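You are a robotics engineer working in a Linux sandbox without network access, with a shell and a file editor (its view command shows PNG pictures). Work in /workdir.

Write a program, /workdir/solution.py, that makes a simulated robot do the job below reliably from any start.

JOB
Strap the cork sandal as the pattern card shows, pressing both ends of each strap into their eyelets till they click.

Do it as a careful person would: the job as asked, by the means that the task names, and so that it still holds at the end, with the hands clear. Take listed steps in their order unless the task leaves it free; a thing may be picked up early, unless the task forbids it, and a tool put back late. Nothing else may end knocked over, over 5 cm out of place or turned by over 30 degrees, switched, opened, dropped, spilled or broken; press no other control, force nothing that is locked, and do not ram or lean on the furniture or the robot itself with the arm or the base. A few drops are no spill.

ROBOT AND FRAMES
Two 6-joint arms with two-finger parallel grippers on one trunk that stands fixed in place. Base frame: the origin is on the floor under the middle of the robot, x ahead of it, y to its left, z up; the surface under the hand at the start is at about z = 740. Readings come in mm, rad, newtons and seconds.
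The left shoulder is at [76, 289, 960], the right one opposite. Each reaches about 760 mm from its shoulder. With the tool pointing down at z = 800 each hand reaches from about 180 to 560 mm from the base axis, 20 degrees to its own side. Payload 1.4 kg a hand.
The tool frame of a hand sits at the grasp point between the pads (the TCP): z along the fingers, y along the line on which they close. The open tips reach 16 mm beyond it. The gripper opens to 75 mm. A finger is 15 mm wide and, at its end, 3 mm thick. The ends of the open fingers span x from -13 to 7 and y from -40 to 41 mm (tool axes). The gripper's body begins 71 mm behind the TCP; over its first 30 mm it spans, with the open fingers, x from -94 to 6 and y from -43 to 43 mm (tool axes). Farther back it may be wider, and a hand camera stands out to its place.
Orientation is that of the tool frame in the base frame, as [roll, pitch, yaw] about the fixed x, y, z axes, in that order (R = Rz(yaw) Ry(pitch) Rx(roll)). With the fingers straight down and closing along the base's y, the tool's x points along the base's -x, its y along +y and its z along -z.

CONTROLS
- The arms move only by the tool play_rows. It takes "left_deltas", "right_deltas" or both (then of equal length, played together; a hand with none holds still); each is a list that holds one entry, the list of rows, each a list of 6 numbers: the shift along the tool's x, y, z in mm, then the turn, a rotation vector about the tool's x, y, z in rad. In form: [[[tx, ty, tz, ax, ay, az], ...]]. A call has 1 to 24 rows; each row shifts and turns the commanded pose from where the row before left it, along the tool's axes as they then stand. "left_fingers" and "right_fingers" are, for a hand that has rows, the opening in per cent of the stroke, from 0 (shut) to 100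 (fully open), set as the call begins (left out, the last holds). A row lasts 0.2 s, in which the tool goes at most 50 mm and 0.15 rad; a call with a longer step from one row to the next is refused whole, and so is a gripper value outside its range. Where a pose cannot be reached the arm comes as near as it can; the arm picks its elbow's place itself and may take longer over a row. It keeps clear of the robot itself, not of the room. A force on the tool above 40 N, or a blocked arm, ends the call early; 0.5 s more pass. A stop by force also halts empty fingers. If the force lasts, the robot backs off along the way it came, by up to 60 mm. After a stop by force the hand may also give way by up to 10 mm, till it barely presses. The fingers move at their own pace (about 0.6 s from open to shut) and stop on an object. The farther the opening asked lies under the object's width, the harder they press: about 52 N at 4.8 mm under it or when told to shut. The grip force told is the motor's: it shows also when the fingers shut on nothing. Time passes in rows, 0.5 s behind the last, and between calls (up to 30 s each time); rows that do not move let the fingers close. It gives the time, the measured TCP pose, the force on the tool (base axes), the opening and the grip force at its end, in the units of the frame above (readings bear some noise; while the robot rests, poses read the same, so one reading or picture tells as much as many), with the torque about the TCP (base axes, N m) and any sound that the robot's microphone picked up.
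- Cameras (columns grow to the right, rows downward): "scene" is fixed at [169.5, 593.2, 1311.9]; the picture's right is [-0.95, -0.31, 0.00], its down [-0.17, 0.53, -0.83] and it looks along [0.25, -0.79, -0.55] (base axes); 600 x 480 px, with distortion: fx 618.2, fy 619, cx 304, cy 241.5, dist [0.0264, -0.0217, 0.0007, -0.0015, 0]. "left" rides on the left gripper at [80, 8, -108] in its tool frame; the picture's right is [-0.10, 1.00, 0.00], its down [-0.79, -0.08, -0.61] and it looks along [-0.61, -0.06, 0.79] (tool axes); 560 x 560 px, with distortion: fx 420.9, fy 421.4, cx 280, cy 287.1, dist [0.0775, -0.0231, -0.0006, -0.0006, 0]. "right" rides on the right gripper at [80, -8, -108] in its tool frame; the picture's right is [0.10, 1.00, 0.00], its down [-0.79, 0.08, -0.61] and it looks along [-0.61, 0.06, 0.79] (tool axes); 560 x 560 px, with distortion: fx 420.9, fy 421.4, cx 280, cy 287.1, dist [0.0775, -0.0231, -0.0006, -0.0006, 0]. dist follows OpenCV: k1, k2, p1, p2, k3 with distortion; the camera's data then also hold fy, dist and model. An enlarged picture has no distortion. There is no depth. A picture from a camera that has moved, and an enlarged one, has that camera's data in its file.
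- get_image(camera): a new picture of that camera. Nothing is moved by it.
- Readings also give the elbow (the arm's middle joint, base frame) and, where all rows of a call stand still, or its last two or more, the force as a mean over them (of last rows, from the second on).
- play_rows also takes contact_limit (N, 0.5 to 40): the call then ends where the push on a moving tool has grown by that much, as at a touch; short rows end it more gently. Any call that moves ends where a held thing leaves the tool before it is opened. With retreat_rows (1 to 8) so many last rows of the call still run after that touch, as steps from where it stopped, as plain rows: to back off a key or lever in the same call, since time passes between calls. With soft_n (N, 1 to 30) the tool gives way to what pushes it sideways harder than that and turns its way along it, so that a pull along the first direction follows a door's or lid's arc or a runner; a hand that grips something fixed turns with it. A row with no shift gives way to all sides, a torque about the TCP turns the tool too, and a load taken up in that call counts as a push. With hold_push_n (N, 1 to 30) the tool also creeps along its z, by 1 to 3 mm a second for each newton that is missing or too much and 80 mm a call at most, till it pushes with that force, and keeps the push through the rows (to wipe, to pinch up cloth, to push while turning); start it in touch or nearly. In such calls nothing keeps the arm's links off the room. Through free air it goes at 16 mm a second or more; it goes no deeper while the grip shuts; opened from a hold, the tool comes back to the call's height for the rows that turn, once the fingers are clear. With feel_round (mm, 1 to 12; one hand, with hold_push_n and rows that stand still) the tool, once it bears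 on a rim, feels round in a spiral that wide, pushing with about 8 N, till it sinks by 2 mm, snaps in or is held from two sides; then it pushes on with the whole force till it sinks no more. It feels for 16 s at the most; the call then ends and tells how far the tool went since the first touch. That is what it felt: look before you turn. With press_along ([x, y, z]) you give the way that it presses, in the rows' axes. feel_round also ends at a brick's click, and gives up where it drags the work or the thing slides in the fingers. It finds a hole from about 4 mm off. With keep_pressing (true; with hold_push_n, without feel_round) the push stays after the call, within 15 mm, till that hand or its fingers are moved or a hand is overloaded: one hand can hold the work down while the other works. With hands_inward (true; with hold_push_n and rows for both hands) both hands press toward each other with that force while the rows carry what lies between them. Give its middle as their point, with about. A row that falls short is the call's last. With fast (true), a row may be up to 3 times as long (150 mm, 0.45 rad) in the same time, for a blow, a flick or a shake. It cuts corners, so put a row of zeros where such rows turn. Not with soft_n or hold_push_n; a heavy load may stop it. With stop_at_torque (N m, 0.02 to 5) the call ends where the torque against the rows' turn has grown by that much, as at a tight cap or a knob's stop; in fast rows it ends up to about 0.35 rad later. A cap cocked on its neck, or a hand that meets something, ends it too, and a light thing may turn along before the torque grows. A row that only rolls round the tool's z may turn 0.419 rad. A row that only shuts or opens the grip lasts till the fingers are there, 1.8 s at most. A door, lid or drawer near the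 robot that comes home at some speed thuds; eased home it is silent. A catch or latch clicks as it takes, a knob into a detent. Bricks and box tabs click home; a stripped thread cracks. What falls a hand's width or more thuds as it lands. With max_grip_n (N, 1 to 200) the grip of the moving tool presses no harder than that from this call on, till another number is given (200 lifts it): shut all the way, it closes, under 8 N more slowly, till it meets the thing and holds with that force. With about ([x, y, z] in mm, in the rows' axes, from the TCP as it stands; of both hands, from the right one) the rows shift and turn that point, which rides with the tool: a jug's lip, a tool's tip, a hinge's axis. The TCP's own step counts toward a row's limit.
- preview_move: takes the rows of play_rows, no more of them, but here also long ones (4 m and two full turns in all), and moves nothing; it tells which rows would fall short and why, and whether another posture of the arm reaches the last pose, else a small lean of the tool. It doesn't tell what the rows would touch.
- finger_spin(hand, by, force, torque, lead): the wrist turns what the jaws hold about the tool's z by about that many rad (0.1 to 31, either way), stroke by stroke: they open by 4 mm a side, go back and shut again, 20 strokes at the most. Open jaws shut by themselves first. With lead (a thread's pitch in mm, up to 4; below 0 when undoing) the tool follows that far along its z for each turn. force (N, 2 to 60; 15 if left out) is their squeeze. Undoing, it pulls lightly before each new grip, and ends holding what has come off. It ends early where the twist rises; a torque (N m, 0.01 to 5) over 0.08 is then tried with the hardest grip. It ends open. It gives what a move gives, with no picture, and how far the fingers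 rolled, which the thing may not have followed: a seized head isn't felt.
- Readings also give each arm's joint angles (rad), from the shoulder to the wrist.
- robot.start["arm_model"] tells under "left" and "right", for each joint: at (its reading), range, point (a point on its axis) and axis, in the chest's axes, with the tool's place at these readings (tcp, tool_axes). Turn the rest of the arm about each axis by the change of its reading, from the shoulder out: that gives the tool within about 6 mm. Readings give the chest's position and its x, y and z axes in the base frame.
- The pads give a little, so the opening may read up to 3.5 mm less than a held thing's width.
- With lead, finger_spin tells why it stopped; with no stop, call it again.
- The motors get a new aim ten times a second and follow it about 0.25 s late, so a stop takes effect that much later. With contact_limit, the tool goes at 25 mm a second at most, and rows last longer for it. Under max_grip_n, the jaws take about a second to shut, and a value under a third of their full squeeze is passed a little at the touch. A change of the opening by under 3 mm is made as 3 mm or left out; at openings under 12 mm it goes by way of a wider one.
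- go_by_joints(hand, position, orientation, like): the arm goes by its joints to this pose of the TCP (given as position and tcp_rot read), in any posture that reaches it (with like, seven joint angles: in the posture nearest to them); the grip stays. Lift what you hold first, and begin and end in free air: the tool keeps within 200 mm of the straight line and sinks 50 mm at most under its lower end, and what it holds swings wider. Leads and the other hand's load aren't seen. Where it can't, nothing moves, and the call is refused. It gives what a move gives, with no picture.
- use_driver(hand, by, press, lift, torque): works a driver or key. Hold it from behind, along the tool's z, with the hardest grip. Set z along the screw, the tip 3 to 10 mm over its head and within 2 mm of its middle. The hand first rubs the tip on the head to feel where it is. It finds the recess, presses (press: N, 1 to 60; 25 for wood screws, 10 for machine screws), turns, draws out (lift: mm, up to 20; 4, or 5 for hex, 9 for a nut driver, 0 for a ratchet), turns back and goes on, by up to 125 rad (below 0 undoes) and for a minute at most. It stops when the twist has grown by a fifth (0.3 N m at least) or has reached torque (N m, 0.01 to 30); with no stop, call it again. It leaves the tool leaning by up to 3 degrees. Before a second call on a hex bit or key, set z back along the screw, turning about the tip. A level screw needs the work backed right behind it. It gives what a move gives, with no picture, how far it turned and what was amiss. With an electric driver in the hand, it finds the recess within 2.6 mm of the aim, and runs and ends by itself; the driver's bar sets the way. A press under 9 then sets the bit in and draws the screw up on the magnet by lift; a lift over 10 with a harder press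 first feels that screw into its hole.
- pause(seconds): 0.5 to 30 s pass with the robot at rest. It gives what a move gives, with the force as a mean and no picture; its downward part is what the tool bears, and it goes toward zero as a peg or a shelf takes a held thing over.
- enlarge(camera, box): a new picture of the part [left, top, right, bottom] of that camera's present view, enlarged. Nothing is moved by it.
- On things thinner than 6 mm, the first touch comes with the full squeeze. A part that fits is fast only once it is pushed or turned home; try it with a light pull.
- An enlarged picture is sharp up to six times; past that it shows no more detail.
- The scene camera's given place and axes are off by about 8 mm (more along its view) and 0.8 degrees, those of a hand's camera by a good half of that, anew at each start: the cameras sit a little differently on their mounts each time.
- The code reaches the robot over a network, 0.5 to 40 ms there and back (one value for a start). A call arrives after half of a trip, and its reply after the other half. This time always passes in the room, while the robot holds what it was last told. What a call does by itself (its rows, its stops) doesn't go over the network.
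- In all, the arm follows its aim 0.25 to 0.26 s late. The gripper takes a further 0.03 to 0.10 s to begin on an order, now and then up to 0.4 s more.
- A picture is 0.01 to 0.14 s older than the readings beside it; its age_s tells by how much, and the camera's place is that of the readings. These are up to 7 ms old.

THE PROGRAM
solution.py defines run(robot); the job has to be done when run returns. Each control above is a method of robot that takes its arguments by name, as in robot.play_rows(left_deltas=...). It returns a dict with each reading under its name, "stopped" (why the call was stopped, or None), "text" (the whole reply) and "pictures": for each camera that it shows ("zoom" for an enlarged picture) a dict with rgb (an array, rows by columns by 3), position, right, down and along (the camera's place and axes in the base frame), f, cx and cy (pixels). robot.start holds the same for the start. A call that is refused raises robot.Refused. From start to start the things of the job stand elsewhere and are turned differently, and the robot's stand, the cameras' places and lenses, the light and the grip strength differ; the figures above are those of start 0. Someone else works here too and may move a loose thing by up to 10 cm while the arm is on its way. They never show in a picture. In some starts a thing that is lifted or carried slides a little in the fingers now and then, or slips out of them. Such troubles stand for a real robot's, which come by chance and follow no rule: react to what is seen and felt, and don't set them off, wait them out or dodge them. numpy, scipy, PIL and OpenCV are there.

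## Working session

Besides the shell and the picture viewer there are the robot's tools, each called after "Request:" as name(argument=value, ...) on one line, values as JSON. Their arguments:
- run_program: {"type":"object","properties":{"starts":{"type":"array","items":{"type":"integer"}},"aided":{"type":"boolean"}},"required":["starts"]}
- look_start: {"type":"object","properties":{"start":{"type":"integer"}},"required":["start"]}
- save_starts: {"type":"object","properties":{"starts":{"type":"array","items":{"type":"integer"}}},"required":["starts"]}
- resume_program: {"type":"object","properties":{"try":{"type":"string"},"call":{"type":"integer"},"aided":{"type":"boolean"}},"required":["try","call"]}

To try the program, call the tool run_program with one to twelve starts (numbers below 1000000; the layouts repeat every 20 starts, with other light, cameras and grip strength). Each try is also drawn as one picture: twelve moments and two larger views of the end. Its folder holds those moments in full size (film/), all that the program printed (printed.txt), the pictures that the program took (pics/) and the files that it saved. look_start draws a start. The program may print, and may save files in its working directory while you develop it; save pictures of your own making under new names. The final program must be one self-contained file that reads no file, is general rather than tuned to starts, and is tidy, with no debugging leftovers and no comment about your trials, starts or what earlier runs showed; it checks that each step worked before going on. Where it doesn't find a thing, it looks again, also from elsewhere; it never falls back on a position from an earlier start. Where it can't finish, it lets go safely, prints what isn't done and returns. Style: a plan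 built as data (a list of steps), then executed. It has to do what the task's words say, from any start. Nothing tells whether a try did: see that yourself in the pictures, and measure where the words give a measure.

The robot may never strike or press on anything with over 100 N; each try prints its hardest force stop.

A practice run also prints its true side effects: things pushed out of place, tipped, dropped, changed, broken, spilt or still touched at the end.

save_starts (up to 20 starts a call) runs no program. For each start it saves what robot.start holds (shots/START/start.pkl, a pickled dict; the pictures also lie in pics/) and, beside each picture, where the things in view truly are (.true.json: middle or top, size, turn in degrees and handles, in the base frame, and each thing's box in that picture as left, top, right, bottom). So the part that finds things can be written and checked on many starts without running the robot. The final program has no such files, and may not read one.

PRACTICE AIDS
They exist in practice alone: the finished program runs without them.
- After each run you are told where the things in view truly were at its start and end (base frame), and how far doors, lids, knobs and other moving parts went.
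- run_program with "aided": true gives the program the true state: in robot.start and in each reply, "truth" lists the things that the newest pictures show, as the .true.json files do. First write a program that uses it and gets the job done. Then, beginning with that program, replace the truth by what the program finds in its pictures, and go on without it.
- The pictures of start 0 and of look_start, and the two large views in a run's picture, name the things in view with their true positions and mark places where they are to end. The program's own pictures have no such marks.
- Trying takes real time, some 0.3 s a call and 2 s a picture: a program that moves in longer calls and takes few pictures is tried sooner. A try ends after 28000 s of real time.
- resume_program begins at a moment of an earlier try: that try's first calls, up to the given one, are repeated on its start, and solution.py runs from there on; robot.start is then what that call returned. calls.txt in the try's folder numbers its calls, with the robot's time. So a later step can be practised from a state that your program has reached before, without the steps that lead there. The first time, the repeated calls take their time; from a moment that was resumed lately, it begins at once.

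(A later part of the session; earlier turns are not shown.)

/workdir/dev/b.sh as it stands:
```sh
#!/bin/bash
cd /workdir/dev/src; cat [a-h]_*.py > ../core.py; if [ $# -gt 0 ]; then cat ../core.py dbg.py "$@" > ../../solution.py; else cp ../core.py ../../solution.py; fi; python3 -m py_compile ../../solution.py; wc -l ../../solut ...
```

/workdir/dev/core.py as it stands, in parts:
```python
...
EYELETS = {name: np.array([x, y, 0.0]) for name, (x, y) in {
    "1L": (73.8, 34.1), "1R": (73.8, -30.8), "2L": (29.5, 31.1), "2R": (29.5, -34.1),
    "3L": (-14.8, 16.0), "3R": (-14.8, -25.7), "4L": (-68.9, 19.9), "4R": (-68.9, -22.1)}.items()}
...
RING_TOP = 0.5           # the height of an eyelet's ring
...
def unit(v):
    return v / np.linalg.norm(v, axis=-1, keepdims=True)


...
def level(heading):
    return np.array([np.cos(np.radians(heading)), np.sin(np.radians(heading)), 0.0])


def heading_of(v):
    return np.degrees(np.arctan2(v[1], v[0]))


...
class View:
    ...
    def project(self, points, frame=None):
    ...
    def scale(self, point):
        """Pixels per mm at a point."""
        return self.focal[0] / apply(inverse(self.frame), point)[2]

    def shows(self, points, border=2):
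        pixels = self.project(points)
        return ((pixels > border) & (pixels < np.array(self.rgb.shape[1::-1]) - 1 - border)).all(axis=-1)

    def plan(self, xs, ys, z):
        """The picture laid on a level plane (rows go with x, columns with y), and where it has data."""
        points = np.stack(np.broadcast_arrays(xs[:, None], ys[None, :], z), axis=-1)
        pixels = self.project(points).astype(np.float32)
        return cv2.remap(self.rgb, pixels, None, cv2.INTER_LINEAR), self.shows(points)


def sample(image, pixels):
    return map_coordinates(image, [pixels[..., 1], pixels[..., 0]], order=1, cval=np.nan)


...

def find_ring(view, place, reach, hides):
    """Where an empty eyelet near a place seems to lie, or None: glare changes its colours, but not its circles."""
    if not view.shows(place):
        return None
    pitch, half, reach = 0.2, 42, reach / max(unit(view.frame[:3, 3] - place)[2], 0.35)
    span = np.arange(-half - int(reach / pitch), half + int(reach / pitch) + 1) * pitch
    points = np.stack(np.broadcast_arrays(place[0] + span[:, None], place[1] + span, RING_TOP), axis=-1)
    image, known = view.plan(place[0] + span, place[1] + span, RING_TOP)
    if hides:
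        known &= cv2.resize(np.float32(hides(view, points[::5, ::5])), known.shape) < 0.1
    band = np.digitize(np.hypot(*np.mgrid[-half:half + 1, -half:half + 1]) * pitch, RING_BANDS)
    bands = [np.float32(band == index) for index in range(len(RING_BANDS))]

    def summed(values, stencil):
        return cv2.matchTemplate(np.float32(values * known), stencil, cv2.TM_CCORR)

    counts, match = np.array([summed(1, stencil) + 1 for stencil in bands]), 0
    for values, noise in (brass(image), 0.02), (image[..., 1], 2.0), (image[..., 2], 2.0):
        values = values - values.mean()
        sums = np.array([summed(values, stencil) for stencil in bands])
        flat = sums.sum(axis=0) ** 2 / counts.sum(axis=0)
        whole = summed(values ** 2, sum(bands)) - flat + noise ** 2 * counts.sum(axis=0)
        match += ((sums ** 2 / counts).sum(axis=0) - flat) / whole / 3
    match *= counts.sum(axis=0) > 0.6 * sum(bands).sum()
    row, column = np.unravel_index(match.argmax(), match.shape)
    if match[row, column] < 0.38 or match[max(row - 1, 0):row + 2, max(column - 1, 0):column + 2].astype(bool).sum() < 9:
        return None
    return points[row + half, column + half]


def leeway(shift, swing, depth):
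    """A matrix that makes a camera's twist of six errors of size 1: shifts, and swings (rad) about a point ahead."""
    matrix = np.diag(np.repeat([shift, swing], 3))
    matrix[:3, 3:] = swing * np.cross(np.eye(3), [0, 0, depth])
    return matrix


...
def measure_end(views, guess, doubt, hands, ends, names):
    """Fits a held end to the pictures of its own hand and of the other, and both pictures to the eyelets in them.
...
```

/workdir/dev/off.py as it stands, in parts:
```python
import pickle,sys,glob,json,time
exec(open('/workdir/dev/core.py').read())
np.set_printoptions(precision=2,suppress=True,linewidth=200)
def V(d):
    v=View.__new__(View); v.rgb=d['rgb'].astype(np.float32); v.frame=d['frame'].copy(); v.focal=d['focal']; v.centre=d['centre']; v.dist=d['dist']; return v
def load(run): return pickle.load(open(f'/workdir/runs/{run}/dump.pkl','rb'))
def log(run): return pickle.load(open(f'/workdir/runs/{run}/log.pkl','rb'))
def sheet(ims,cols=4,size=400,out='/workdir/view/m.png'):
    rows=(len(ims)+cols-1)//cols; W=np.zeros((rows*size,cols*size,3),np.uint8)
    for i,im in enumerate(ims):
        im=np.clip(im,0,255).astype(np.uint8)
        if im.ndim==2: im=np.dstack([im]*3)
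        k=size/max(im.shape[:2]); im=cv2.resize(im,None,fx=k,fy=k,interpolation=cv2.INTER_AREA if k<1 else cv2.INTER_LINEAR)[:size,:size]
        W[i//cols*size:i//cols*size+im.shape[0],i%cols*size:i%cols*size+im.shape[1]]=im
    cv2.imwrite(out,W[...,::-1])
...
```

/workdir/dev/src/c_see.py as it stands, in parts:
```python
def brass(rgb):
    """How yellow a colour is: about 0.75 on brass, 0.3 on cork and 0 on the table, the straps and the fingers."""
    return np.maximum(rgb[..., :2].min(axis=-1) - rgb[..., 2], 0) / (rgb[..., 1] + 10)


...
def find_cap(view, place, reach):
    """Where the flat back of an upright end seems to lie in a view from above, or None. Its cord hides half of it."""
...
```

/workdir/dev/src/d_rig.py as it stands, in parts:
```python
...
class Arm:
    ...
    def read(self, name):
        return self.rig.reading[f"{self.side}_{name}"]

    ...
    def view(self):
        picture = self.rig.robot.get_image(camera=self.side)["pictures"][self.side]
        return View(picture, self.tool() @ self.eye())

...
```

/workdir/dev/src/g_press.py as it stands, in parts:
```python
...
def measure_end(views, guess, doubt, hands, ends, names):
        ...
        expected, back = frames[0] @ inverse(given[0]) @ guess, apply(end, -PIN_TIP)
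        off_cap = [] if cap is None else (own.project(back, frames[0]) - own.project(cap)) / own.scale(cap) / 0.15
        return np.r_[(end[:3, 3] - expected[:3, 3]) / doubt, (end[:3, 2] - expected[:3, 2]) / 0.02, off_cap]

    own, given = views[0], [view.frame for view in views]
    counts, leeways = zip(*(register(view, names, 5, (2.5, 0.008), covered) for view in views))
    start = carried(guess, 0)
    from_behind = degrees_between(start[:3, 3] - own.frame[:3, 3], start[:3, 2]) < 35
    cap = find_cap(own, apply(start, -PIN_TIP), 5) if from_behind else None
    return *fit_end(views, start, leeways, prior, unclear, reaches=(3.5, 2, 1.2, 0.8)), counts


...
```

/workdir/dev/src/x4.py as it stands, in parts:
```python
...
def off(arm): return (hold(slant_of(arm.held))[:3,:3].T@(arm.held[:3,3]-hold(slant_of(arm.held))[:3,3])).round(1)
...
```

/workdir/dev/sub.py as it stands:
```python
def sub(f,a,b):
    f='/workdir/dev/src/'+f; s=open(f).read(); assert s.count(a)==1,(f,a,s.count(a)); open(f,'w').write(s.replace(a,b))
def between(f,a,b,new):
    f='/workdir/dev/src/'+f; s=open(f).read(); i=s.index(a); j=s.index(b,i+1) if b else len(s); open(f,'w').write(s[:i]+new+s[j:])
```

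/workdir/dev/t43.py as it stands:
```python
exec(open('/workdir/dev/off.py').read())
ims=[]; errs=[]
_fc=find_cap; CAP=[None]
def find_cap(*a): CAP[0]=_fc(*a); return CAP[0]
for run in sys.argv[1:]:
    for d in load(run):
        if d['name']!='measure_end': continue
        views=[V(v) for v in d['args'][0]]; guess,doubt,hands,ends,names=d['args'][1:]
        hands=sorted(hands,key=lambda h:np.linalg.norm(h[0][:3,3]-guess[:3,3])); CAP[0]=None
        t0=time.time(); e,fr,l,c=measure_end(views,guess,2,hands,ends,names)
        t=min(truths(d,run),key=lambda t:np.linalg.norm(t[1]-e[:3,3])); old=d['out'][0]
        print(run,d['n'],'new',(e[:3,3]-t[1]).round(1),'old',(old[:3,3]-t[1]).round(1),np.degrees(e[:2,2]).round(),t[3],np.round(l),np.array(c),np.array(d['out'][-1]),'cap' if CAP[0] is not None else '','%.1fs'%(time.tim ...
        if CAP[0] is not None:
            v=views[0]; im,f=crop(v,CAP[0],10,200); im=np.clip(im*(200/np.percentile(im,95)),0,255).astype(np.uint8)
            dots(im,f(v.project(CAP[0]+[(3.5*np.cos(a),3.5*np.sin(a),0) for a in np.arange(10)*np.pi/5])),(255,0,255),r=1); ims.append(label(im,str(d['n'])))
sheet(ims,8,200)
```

View /workdir/view/m.png

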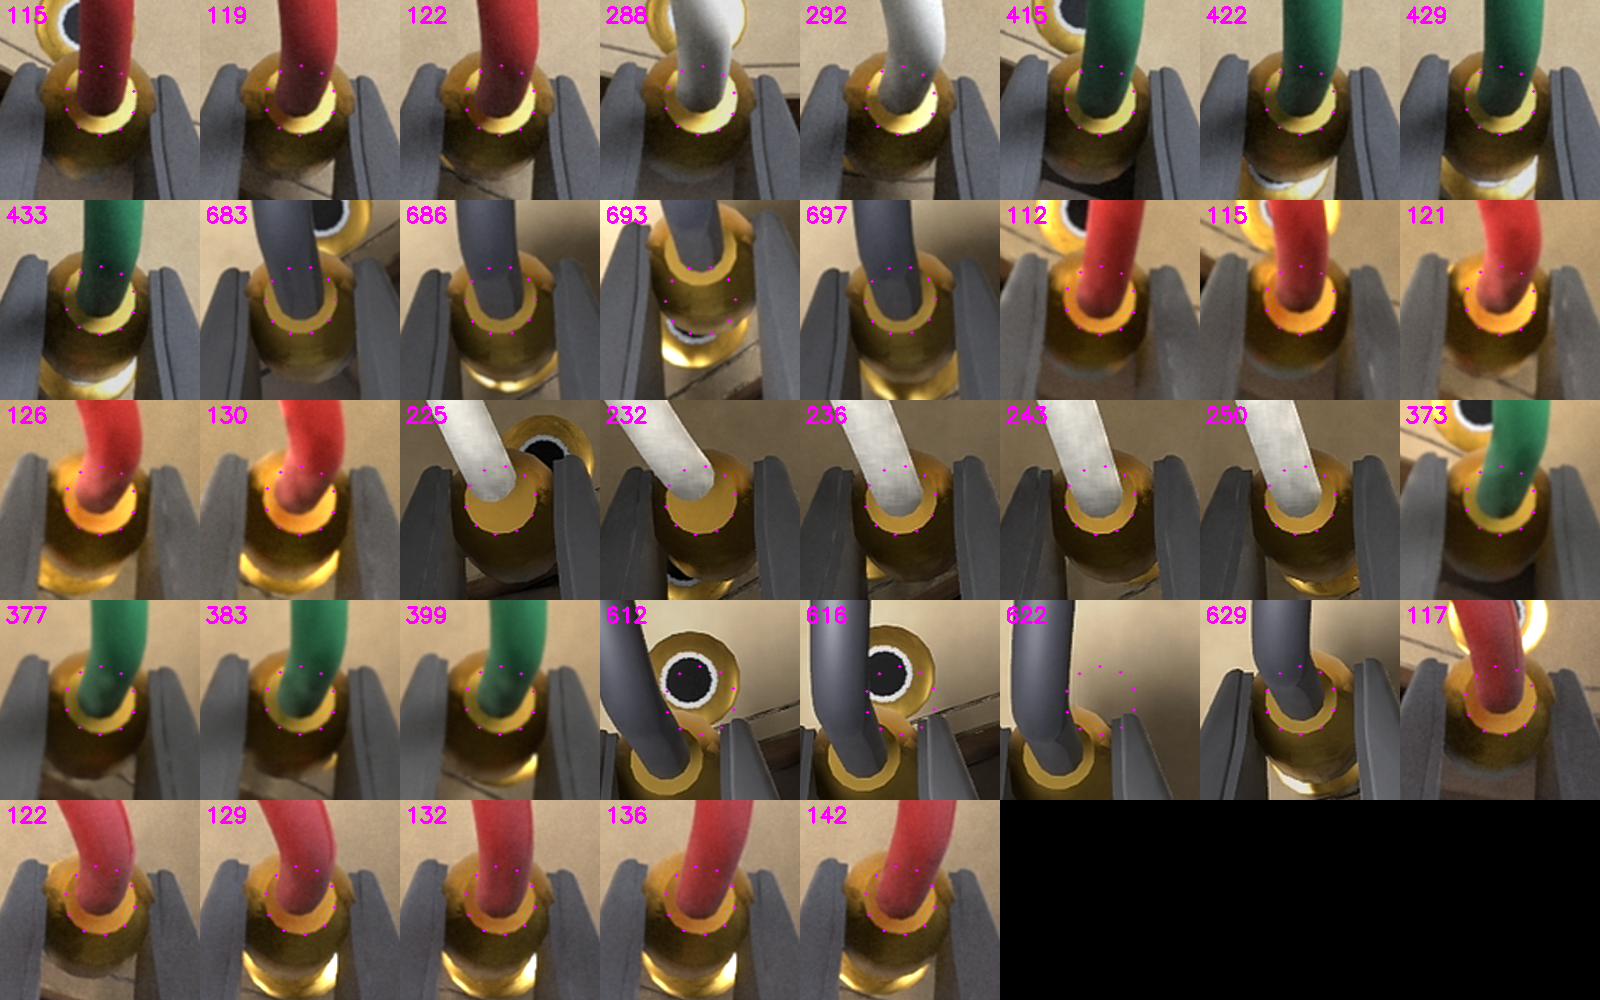

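```bash
cd /workdir; python3 - <<'E'
exec(open('/workdir/dev/sub.py').read())
between('c_see.py','def find_cap(','def brass_spots','''def find_cap(view, place, reach):
    """Where the flat back of an upright end seems to lie in a view from above, or None. Its cord hides half of it."""
    smooth = cv2.GaussianBlur(view.rgb, (0, 0), 0.15 * view.scale(place))
    yellow = np.log(np.maximum(smooth[..., :2].min(axis=-1) - smooth[..., 2], 0) + 10)
    steps = np.arange(-reach, reach, 0.12)
    middles = place + np.array(list(itertools.product(steps, steps, [0])))
    rim = np.array([level(heading_of(view.frame[:3, 1]) + angle) for angle in range(-90, 91, 12)])
    inner, outer = (sample(yellow, view.project(middles[:, None] + radius * rim)) for radius in (3.15, 3.85))
    scores = np.sort(np.nan_to_num(inner - outer), axis=1)[:, 2:8].mean(axis=1)
    return middles[scores.argmax()] if scores.max() > 0.15 else None


''')
E
dev/b.sh x4.py; python3 dev/t43.py 030_start0 030_start9 030_start2 | grep cap | cut -c1-100; cat dev/t41.py
```

```text
1568 ../../solution.py
030_start0 115 new [-0.3  0.4  0.3] old [-0.4  1.4  0.5] [0. 0.] 1 [ 0. 36.] [2 1] [2 1] cap 0.5s
030_start0 119 new [0.7 1.  0.7] old [0.5 1.5 0.8] [ 1. -1.] 3 [ 0. 34.] [2 1] [2 1] cap 0.5s
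030_start0 122 new [ 0.4  0.8 -0.1] old [0.2 0.7 0. ] [ 0. -0.] 4 [ 0. 33.] [2 1] [2 1] cap 0.5s
030_start0 288 new [-1.7 -0.   0.9] old [-2.1  0.6  1.2] [-0. -1.] 0 [ 0. 37.] [0 1] [0 1] cap 0.3s
030_start0 292 new [-2.6  0.1  1.1] old [-2.8  0.3  1.2] [ 0. -0.] 1 [ 0. 36.] [0 1] [0 1] cap 0.3s
030_start0 415 new [-0.3  0.4  0.7] old [-0.6 -0.1  0.4] [ 0. -1.] 0 [ 0. 37.] [3 1] [2 1] cap 0.5s
030_start0 422 new [-0.5 -0.6  0.4] old [-0.5 -0.3  0.5] [ 0. -0.] 2 [ 0. 37.] [2 2] [2 2] cap 0.6s
030_start0 429 new [-0.7 -0.2  0.5] old [-0.7  0.2  0.7] [-1. -0.] 2 [ 0. 35.] [2 2] [2 2] cap 0.6s
030_start0 433 new [-0.3 -0.6  0.1] old [-0.3 -0.1  0.2] [-0. -0.] 2 [ 0. 36.] [2 2] [2 2] cap 0.6s
030_start0 683 new [ 0.3 -0.9  0.8] old [ 0.1 -1.4  0.9] [0. 0.] 1 [ 0. 46.] [2 1] [1 1] cap 0.4s
030_start0 686 new [ 0.2 -0.9  0.3] old [ 1.  -1.  -0.3] [0. 1.] 0 [ 0. 43.] [1 1] [1 2] cap 0.5s
030_start0 693 new [ 0.1 -0.5 -0.1] old [ 0.  -0.6 -0.2] [-0.  0.] 1 [ 0. 41.] [1 1] [1 1] cap 0.5s
030_start0 697 new [ 1.  -0.6 -0.6] old [ 1.  -0.6 -0.7] [ 1. -0.] 2 [ 0. 33.] [1 2] [1 2] cap 0.5s
030_start9 112 new [-0.4  0.1 -0.5] old [-0.6  1.7 -1.2] [-0.  0.] 1 [ 0. 43.] [2 0] [2 0] cap 0.5s
030_start9 115 new [-0.2 -0.4  0.6] old [-0.9  0.8  0.7] [-1.  0.] 1 [ 0. 35.] [2 1] [2 1] cap 0.5s
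030_start9 121 new [ 0.2 -0.3  0.2] old [-0.6  0.8  0.7] [-0. -0.] 1 [ 0. 37.] [2 1] [2 1] cap 0.5s
030_start9 126 new [ 0.1 -0.3 -0.1] old [ 0.  -0.  -0.1] [-1.  0.] 2 [ 0. 39.] [2 1] [2 1] cap 0.5s
030_start9 130 new [0.5 0.3 0.1] old [0.4 0.5 0.2] [ 0. -0.] 1 [ 0. 36.] [2 1] [2 1] cap 0.5s
030_start9 225 new [-0.6  2.7 -7.6] old [ 3.5  1.2 -2.2] [ 0. -1.] 1 [0. 7.] [0 1] [0 1] cap 0.4s
030_start9 232 new [-0.2 -0.5 -0.5] old [ 3.  -1.3 -0.5] [0. 0.] 1 [ 0. 27.] [1 0] [1 0] cap 0.4s
030_start9 236 new [ 0.2 -0.2  0. ] old [ 0.3 -0.3 -1.7] [-0.  1.] 2 [ 0. 32.] [1 1] [1 1] cap 0.5s
030_start9 243 new [ 0.1 -0.8  0.3] old [ 0.  -1.3  0.4] [-0.  1.] 1 [ 0. 36.] [1 1] [1 1] cap 0.5s
030_start9 250 new [ 0.4 -0.1 -0.3] old [ 0.4 -0.4 -0.2] [0. 0.] 1 [ 0. 35.] [1 1] [1 1] cap 0.5s
030_start9 373 new [-0.6 -0.6 -0.2] old [0.6 4.7 2. ] [ 1. -0.] 0 [ 0. 36.] [3 1] [2 1] cap 0.5s
030_start9 377 new [-0.6 -0.3  0.2] old [0.8 4.7 2.6] [0. 0.] 1 [ 0. 31.] [2 1] [2 1] cap 0.5s
030_start9 383 new [-0.5 -0.6  0.5] old [0.7 3.2 2.3] [ 0. -0.] 2 [ 0. 29.] [2 2] [2 2] cap 0.5s
030_start9 399 new [-0.3 -1.2  0.4] old [0.7 2.2 2. ] [ 0. -0.] 2 [ 0. 36.] [2 1] [2 1] cap 0.6s
030_start9 612 new [-4.7 -3.8  1.5] old [ 0.2 -0.6  0.5] [1. 1.] 1 [ 0. 40.] [2 0] [2 0] cap 0.4s
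030_start9 616 new [ 0.2 -0.3  0.3] old [ 0.4 -2.2  0.6] [ 1. -0.] 1 [ 0. 37.] [2 1] [2 1] cap 0.5s
030_start9 622 new [0.5 0.  0.6] old [ 0.5 -0.5  0.7] [-0.  0.] 1 [ 0. 38.] [1 2] [1 2] cap 0.5s
030_start9 629 new [-0.   0.3  0.2] old [0.1 0.  0.2] [0. 0.] 0 [ 0. 40.] [1 2] [1 2] cap 0.5s
030_start2 117 new [-0.3  0.3  0.4] old [-0.6  1.3  0.5] [-1. -1.] 1 [ 0. 38.] [2 1] [2 1] cap 0.4s
030_start2 122 new [-0.7  0.5  0.3] old [-1.4  1.8  0.8] [ 0. -0.] 2 [ 0. 38.] [3 1] [3 1] cap 0.5s
030_start2 129 new [-0.1  0.2  0.8] old [-0.1 -0.   1.6] [-1.  0.] 1 [ 0. 31.] [2 0] [2 0] cap 0.5s
030_start2 132 new [-0.1  0.2 -0.4] old [-0.1 -0.   0.4] [-1.  1.] 1 [ 0. 27.] [3 0] [3 0] cap 0.6s
030_start2 136 new [ 0.1 -0.   0.1] old [-0.   0.   0.2] [-0.  1.] 1 [ 0. 36.] [2 2] [2 2] cap 0.7s
030_start2 142 new [-0.2  0.3  0.3] old [-0.3  0.4  0.3] [1. 0.] 0 [ 0. 44.] [4 2] [4 2] cap 0.7s
exec(open('/workdir/dev/off.py').read())
ims=[]
for a in sys.argv[1:]:
    run,ns=a.split(':'); D=load(run)
    for n in ns.split(','):
        d=[d for d in D if d['name']=='measure_end' and d['n']==int(n)][0]
        for v in d['args'][0]:
            v=V(v); im=np.clip(v.rgb*(220/np.percentile(v.rgb,95)),0,255).astype(np.uint8)
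            for k in d['args'][-1]: dots(im,v.project(EYELETS[k]+[(6.5*np.cos(a),6.5*np.sin(a),.5) for a in np.arange(12)*np.pi/6]),r=1.5)
            dots(im,v.project(OUTLINE),(255,0,255),r=1.5)
            ims.append(label(im,n+' %s'%[int(c) for c in d['out'][2]]))
sheet(ims,4,400)
```

```bash
cd /workdir; sed -i 's/-PIN_TIP), 5) if from_behind/-PIN_TIP), 3.5) if from_behind/' dev/src/g_press.py; dev/b.sh x4.py; python3 dev/t41.py 030_start9:464,483,488,504 030_start0:288,491,501,516
```

```text
1568 ../../solution.py
```

View /workdir/view/m.png

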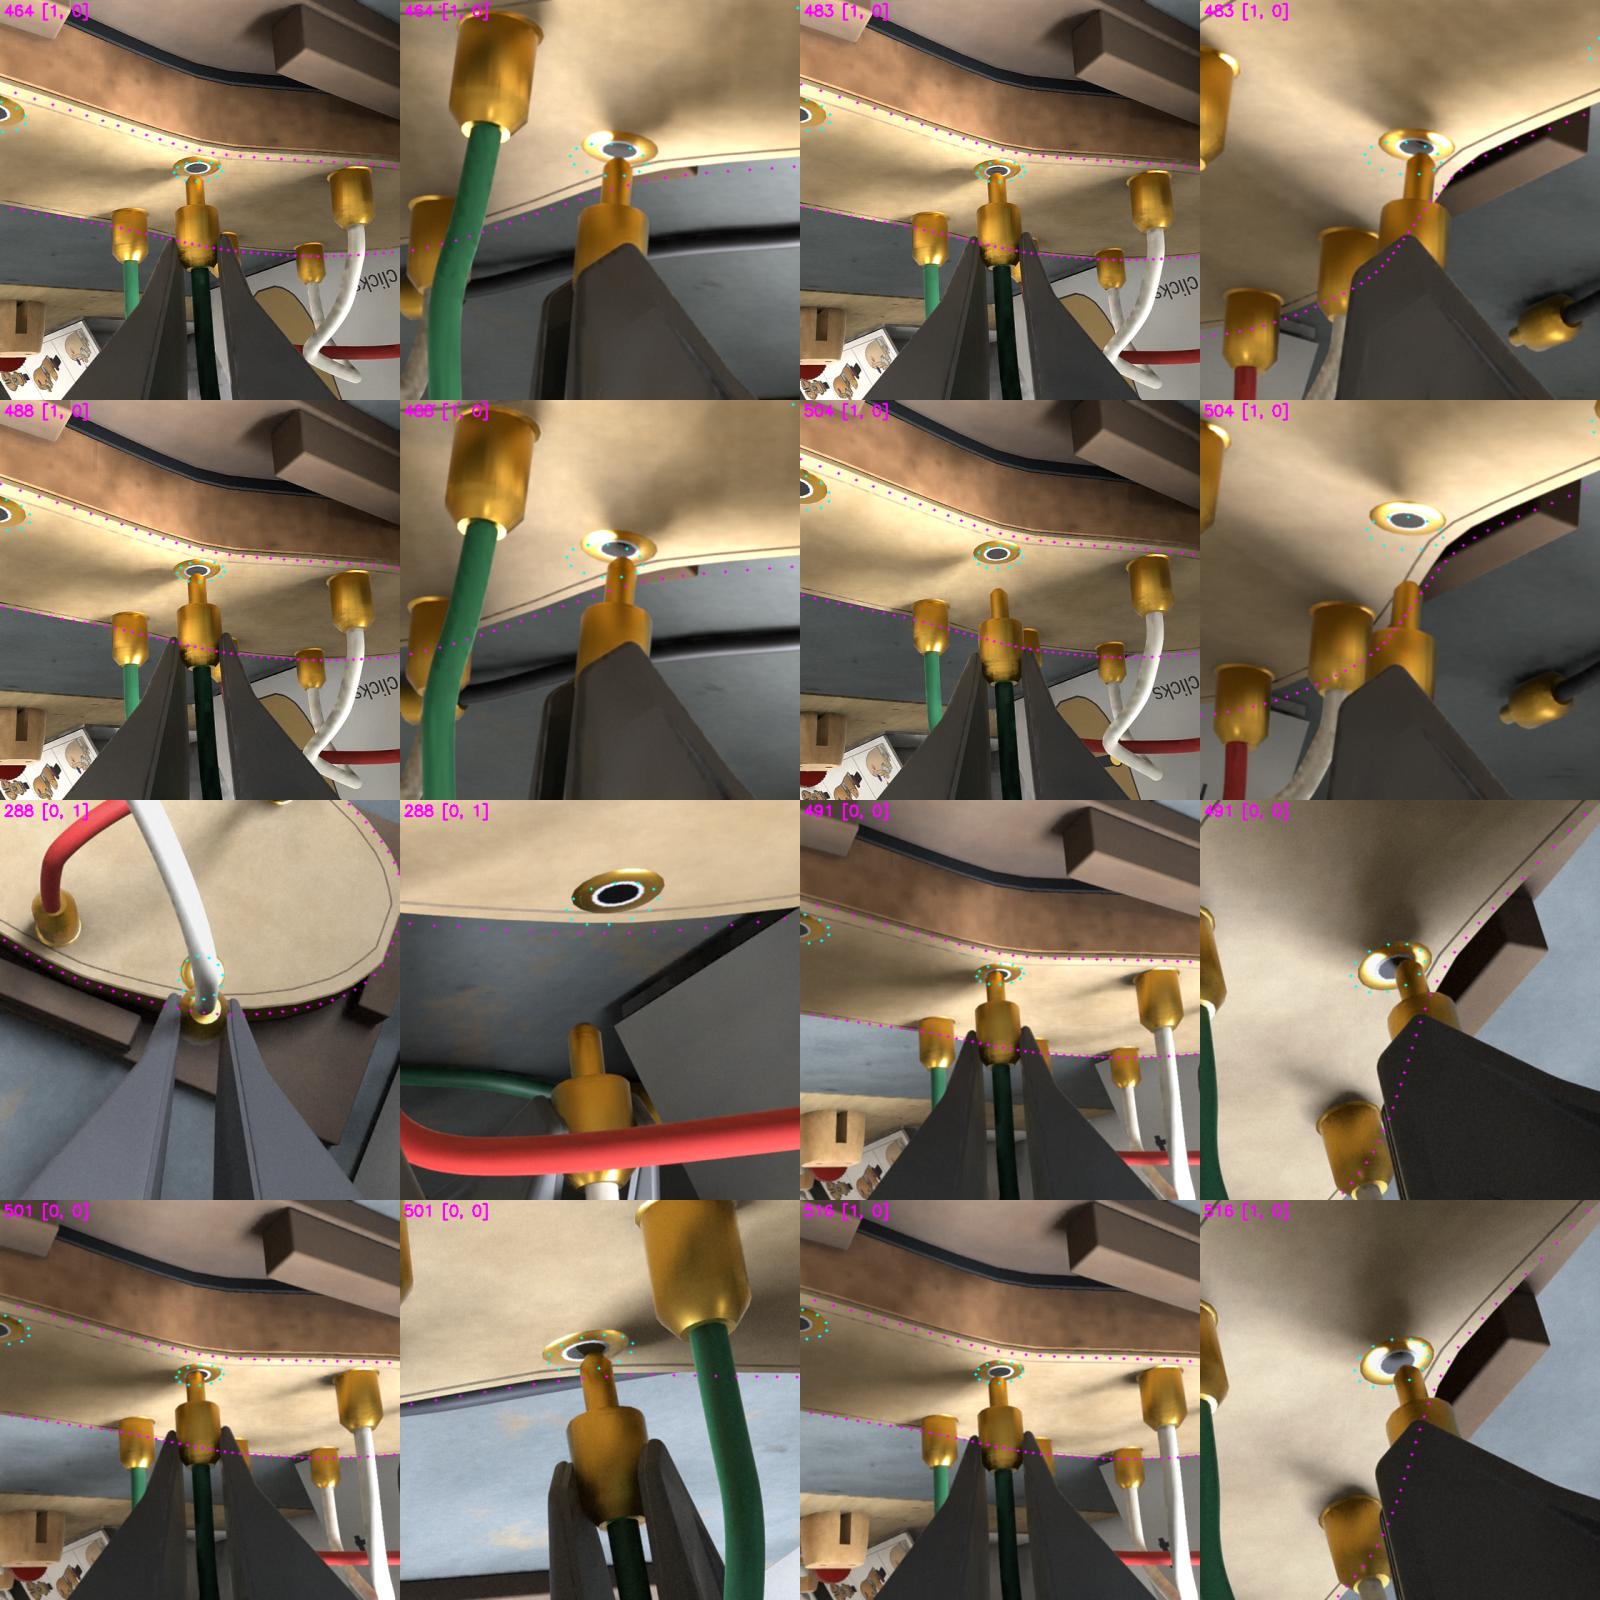

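```bash
cd /workdir; cat > dev/t44.py <<'E'
exec(open('/workdir/dev/off.py').read())
import inspect
src=open('/workdir/dev/core.py').read(); i=src.index('def find_ring'); j=src.index('def leeway')
f=src[i:j].replace("match += ((sums ** 2 / counts).sum(axis=0) - flat) / whole / 3","parts.append(((sums ** 2 / counts).sum(axis=0) - flat) / whole); match += parts[-1] / 3").replace("    pitch, half, reach","    parts = []\n    pitch, half, reach")
f=f.replace("    if match[row, column] <","    REC.append((place,reach,match[row,column],[p[row,column] for p in parts],image[row:row+85,column:column+85]*(0.4+0.6*known[row:row+85,column:column+85,None])))\n    if match[row, column] <")
exec(f); ims=[]
for run in sys.argv[1:]:
    for d in load(run):
        if d['name']!='measure_end': continue
        REC=[]
        views=[V(v) for v in d['args'][0]]; guess,doubt,hands,ends,names=d['args'][1:]
        hands=sorted(hands,key=lambda h:np.linalg.norm(h[0][:3,3]-guess[:3,3]))
        fit_end=lambda *a,**k:(0,0,0)
        measure_end(views,guess,2,hands,ends,names)
        for p,r,m,parts,im in REC:
            if r>=5 and 0<m<0.45:
                im=cv2.resize(np.clip(im,0,255).astype(np.uint8),(133,133)); cv2.putText(im,'%d %.2f'%(d['n'],m),(2,14),0,0.5,(255,0,255),2); cv2.putText(im,'%.2f %.2f %.2f'%tuple(parts),(2,128),0,0.45,(0,255,255),1); ims.append((m,im))
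ims=[im for m,im in sorted(ims,key=lambda x:-x[0])]; print(len(ims)); sheet(ims[:96],12,133)
E
python3 dev/t44.py 030_start0 030_start9 030_start2 029_start0 029_start2
```

```text
98
```

View /workdir/view/m.png

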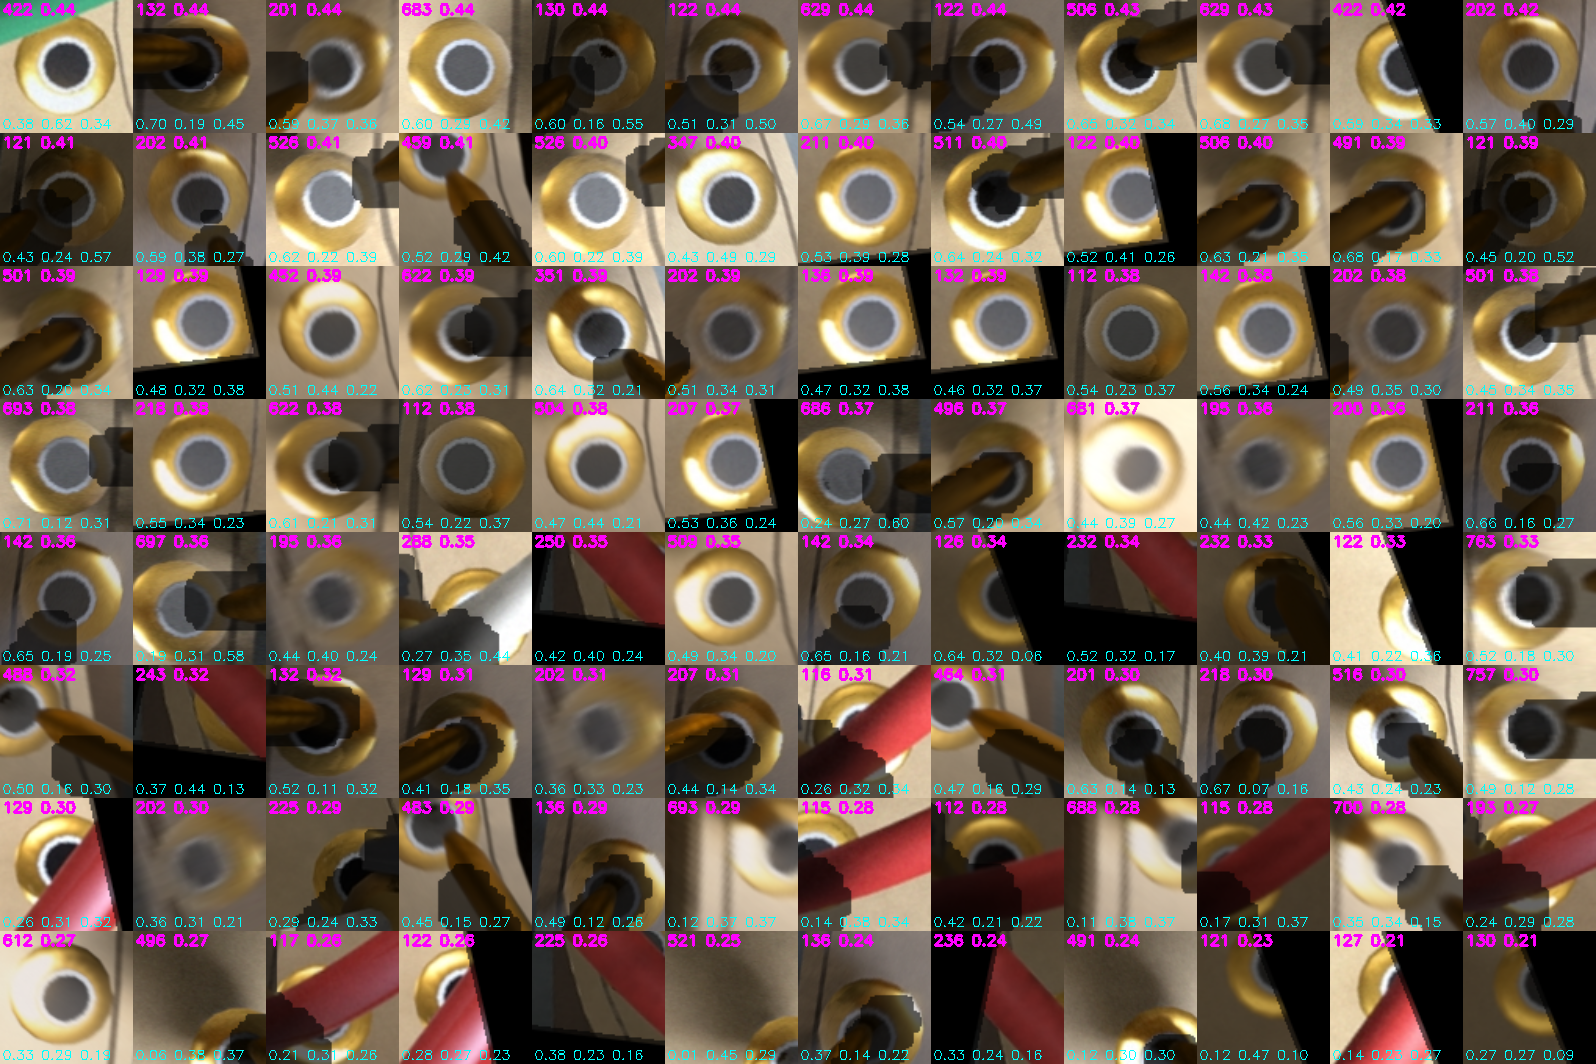

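```bash
cd /workdir; cat > dev/t45.py <<'E'
exec(open('/workdir/dev/off.py').read())
old_find=find_ring
def new_find(view, place, reach, hides=None):
    if not view.shows(place): return None
    pitch, half, reach = 0.2, 36, reach / max(unit(view.frame[:3, 3] - place)[2], 0.35)
    span = np.arange(-half - int(reach / pitch), half + int(reach / pitch) + 1) * pitch
    image, known = view.plan(place[0] + span, place[1] + span, RING_TOP)
    known = cv2.erode(np.uint8(known), np.ones((7, 7)))
    image = cv2.GaussianBlur(image, (0, 0), SIG)
    yellow, blue = brass(image), np.log(image[..., 2] + 20)
    parts = []
    for values, radius, sense, c in ((blue, 2.8, 1, C1), (yellow, 3.7, 1, C2), (yellow, 6.5, -1, C2)):
        slope = np.stack(np.gradient(values), axis=-1)
        slope *= (known / (np.linalg.norm(slope, axis=-1) + c))[..., None]
        offsets = np.moveaxis(np.mgrid[-half:half + 1, -half:half + 1], 0, -1) * pitch
        circle = np.abs(np.linalg.norm(offsets, axis=-1) - radius) < 0.15
        stencil = sense * offsets / radius * circle[..., None] / circle.sum()
        parts.append(cv2.matchTemplate(np.float32(slope), np.float32(stencil), cv2.TM_CCORR))
    match = sum(parts) / 3
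    _, score, _, (column, row) = cv2.minMaxLoc(match)
    p = np.array([place[0] + span[row + half], place[1] + span[column + half], RING_TOP])
    return p, score, [q[row, column] for q in parts], image[row:row+73, column:column+73]
SIG,C1,C2=1.2,0.02,0.01
R=[]
for run in sys.argv[2:]:
    for d in load(run):
        if d['name']==sys.argv[1]:
            names=d['args'][-1] if d['name']=='measure_end' else list(EYELETS)
            for v in d['args'][0]:
                v=V(v)
                for k in names:
                    r=new_find(v,EYELETS[k],5)
                    if r is not None: R.append((r[1],d['n'],r,v.scale(EYELETS[k]),old_find(v,EYELETS[k],5,None)))
R.sort(key=lambda x:-x[0]); print(len(R),np.histogram([r[0] for r in R],np.arange(0,0.9,0.05))[0])
D=np.array([r[2][0]-r[4] for r in R if r[4] is not None and r[0]>0.3]); print(len(D),np.percentile(np.linalg.norm(D,axis=1),[50,75,90,97,100]))
ims=[]
for s,n,r,sc,o in R:
    if 0.12<s<0.42:
        im=cv2.resize(np.clip(r[3],0,255).astype(np.uint8),(133,133)); cv2.putText(im,'%d %.2f %.0f'%(n,s,sc),(2,14),0,0.5,(255,0,255),2); cv2.putText(im,'%.2f %.2f %.2f'%tuple(r[2]),(2,128),0,0.45,(0,255,255),1); ims.append(im)
print(len(ims)); ims=ims[::len(ims)//97+1]; sheet(ims,12,133)
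E
python3 dev/t45.py measure_end 030_start0 030_start9 030_start2 029_start0 029_start2
```

```text
313 [ 0  0  2  3  7 13 15 20  6 10  8  8 18 41 39 49 64]
191 [0.2  0.28 0.4  0.59 1.52]
64
```

View /workdir/view/m.png

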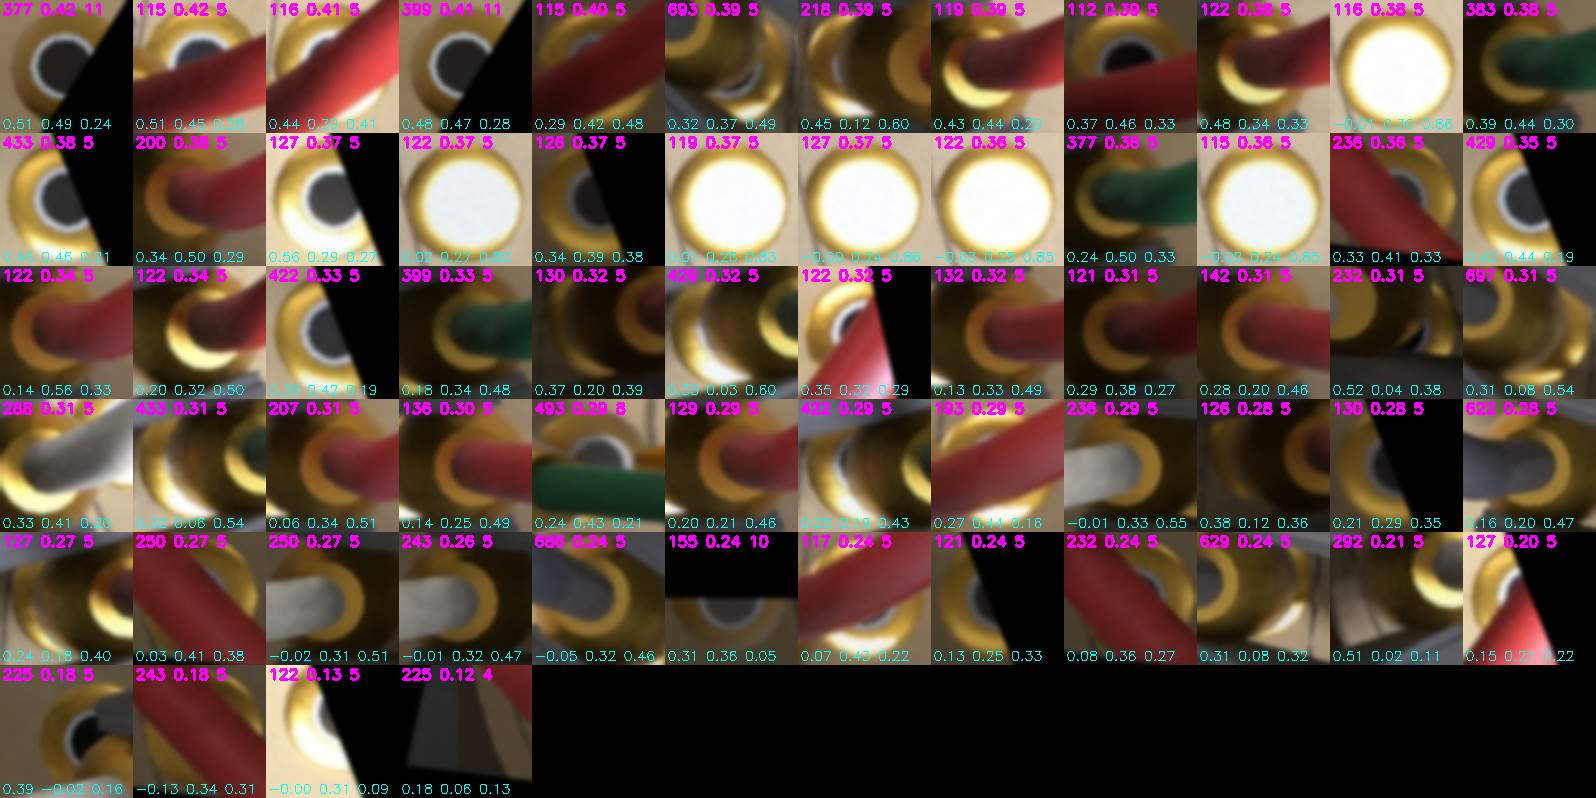

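```bash
cd /workdir; sed -i 's/if 0.12<s<0.42:/if float(os.environ["LO"])<s<float(os.environ["HI"]):/; 1a import os' dev/t45.py; LO=0.42 HI=0.64 python3 dev/t45.py measure_end 030_start0 030_start9 030_start2 029_start0 029_start2; cp view/m.png view/a.png; LO=0.25 HI=0.62 python3 dev/t45.py find_ends 030_start0 030_start9 030_start2 029_start0 029_start2; python3 -c "
import cv2,numpy as np
cv2.imwrite('/workdir/view/m.png',np.vstack([cv2.imread('/workdir/view/a.png'),cv2.imread('/workdir/view/m.png')]))"
```

```text
313 [ 0  0  2  3  7 13 15 20  6 10  8  8 18 41 39 49 64]
191 [0.2  0.28 0.4  0.59 1.52]
42
302 [ 9 14 18 63 19  7  8 16 20 26 20 25 14 19 19  5  0]
154 [0.28 0.45 0.84 1.24 5.28]
128
```

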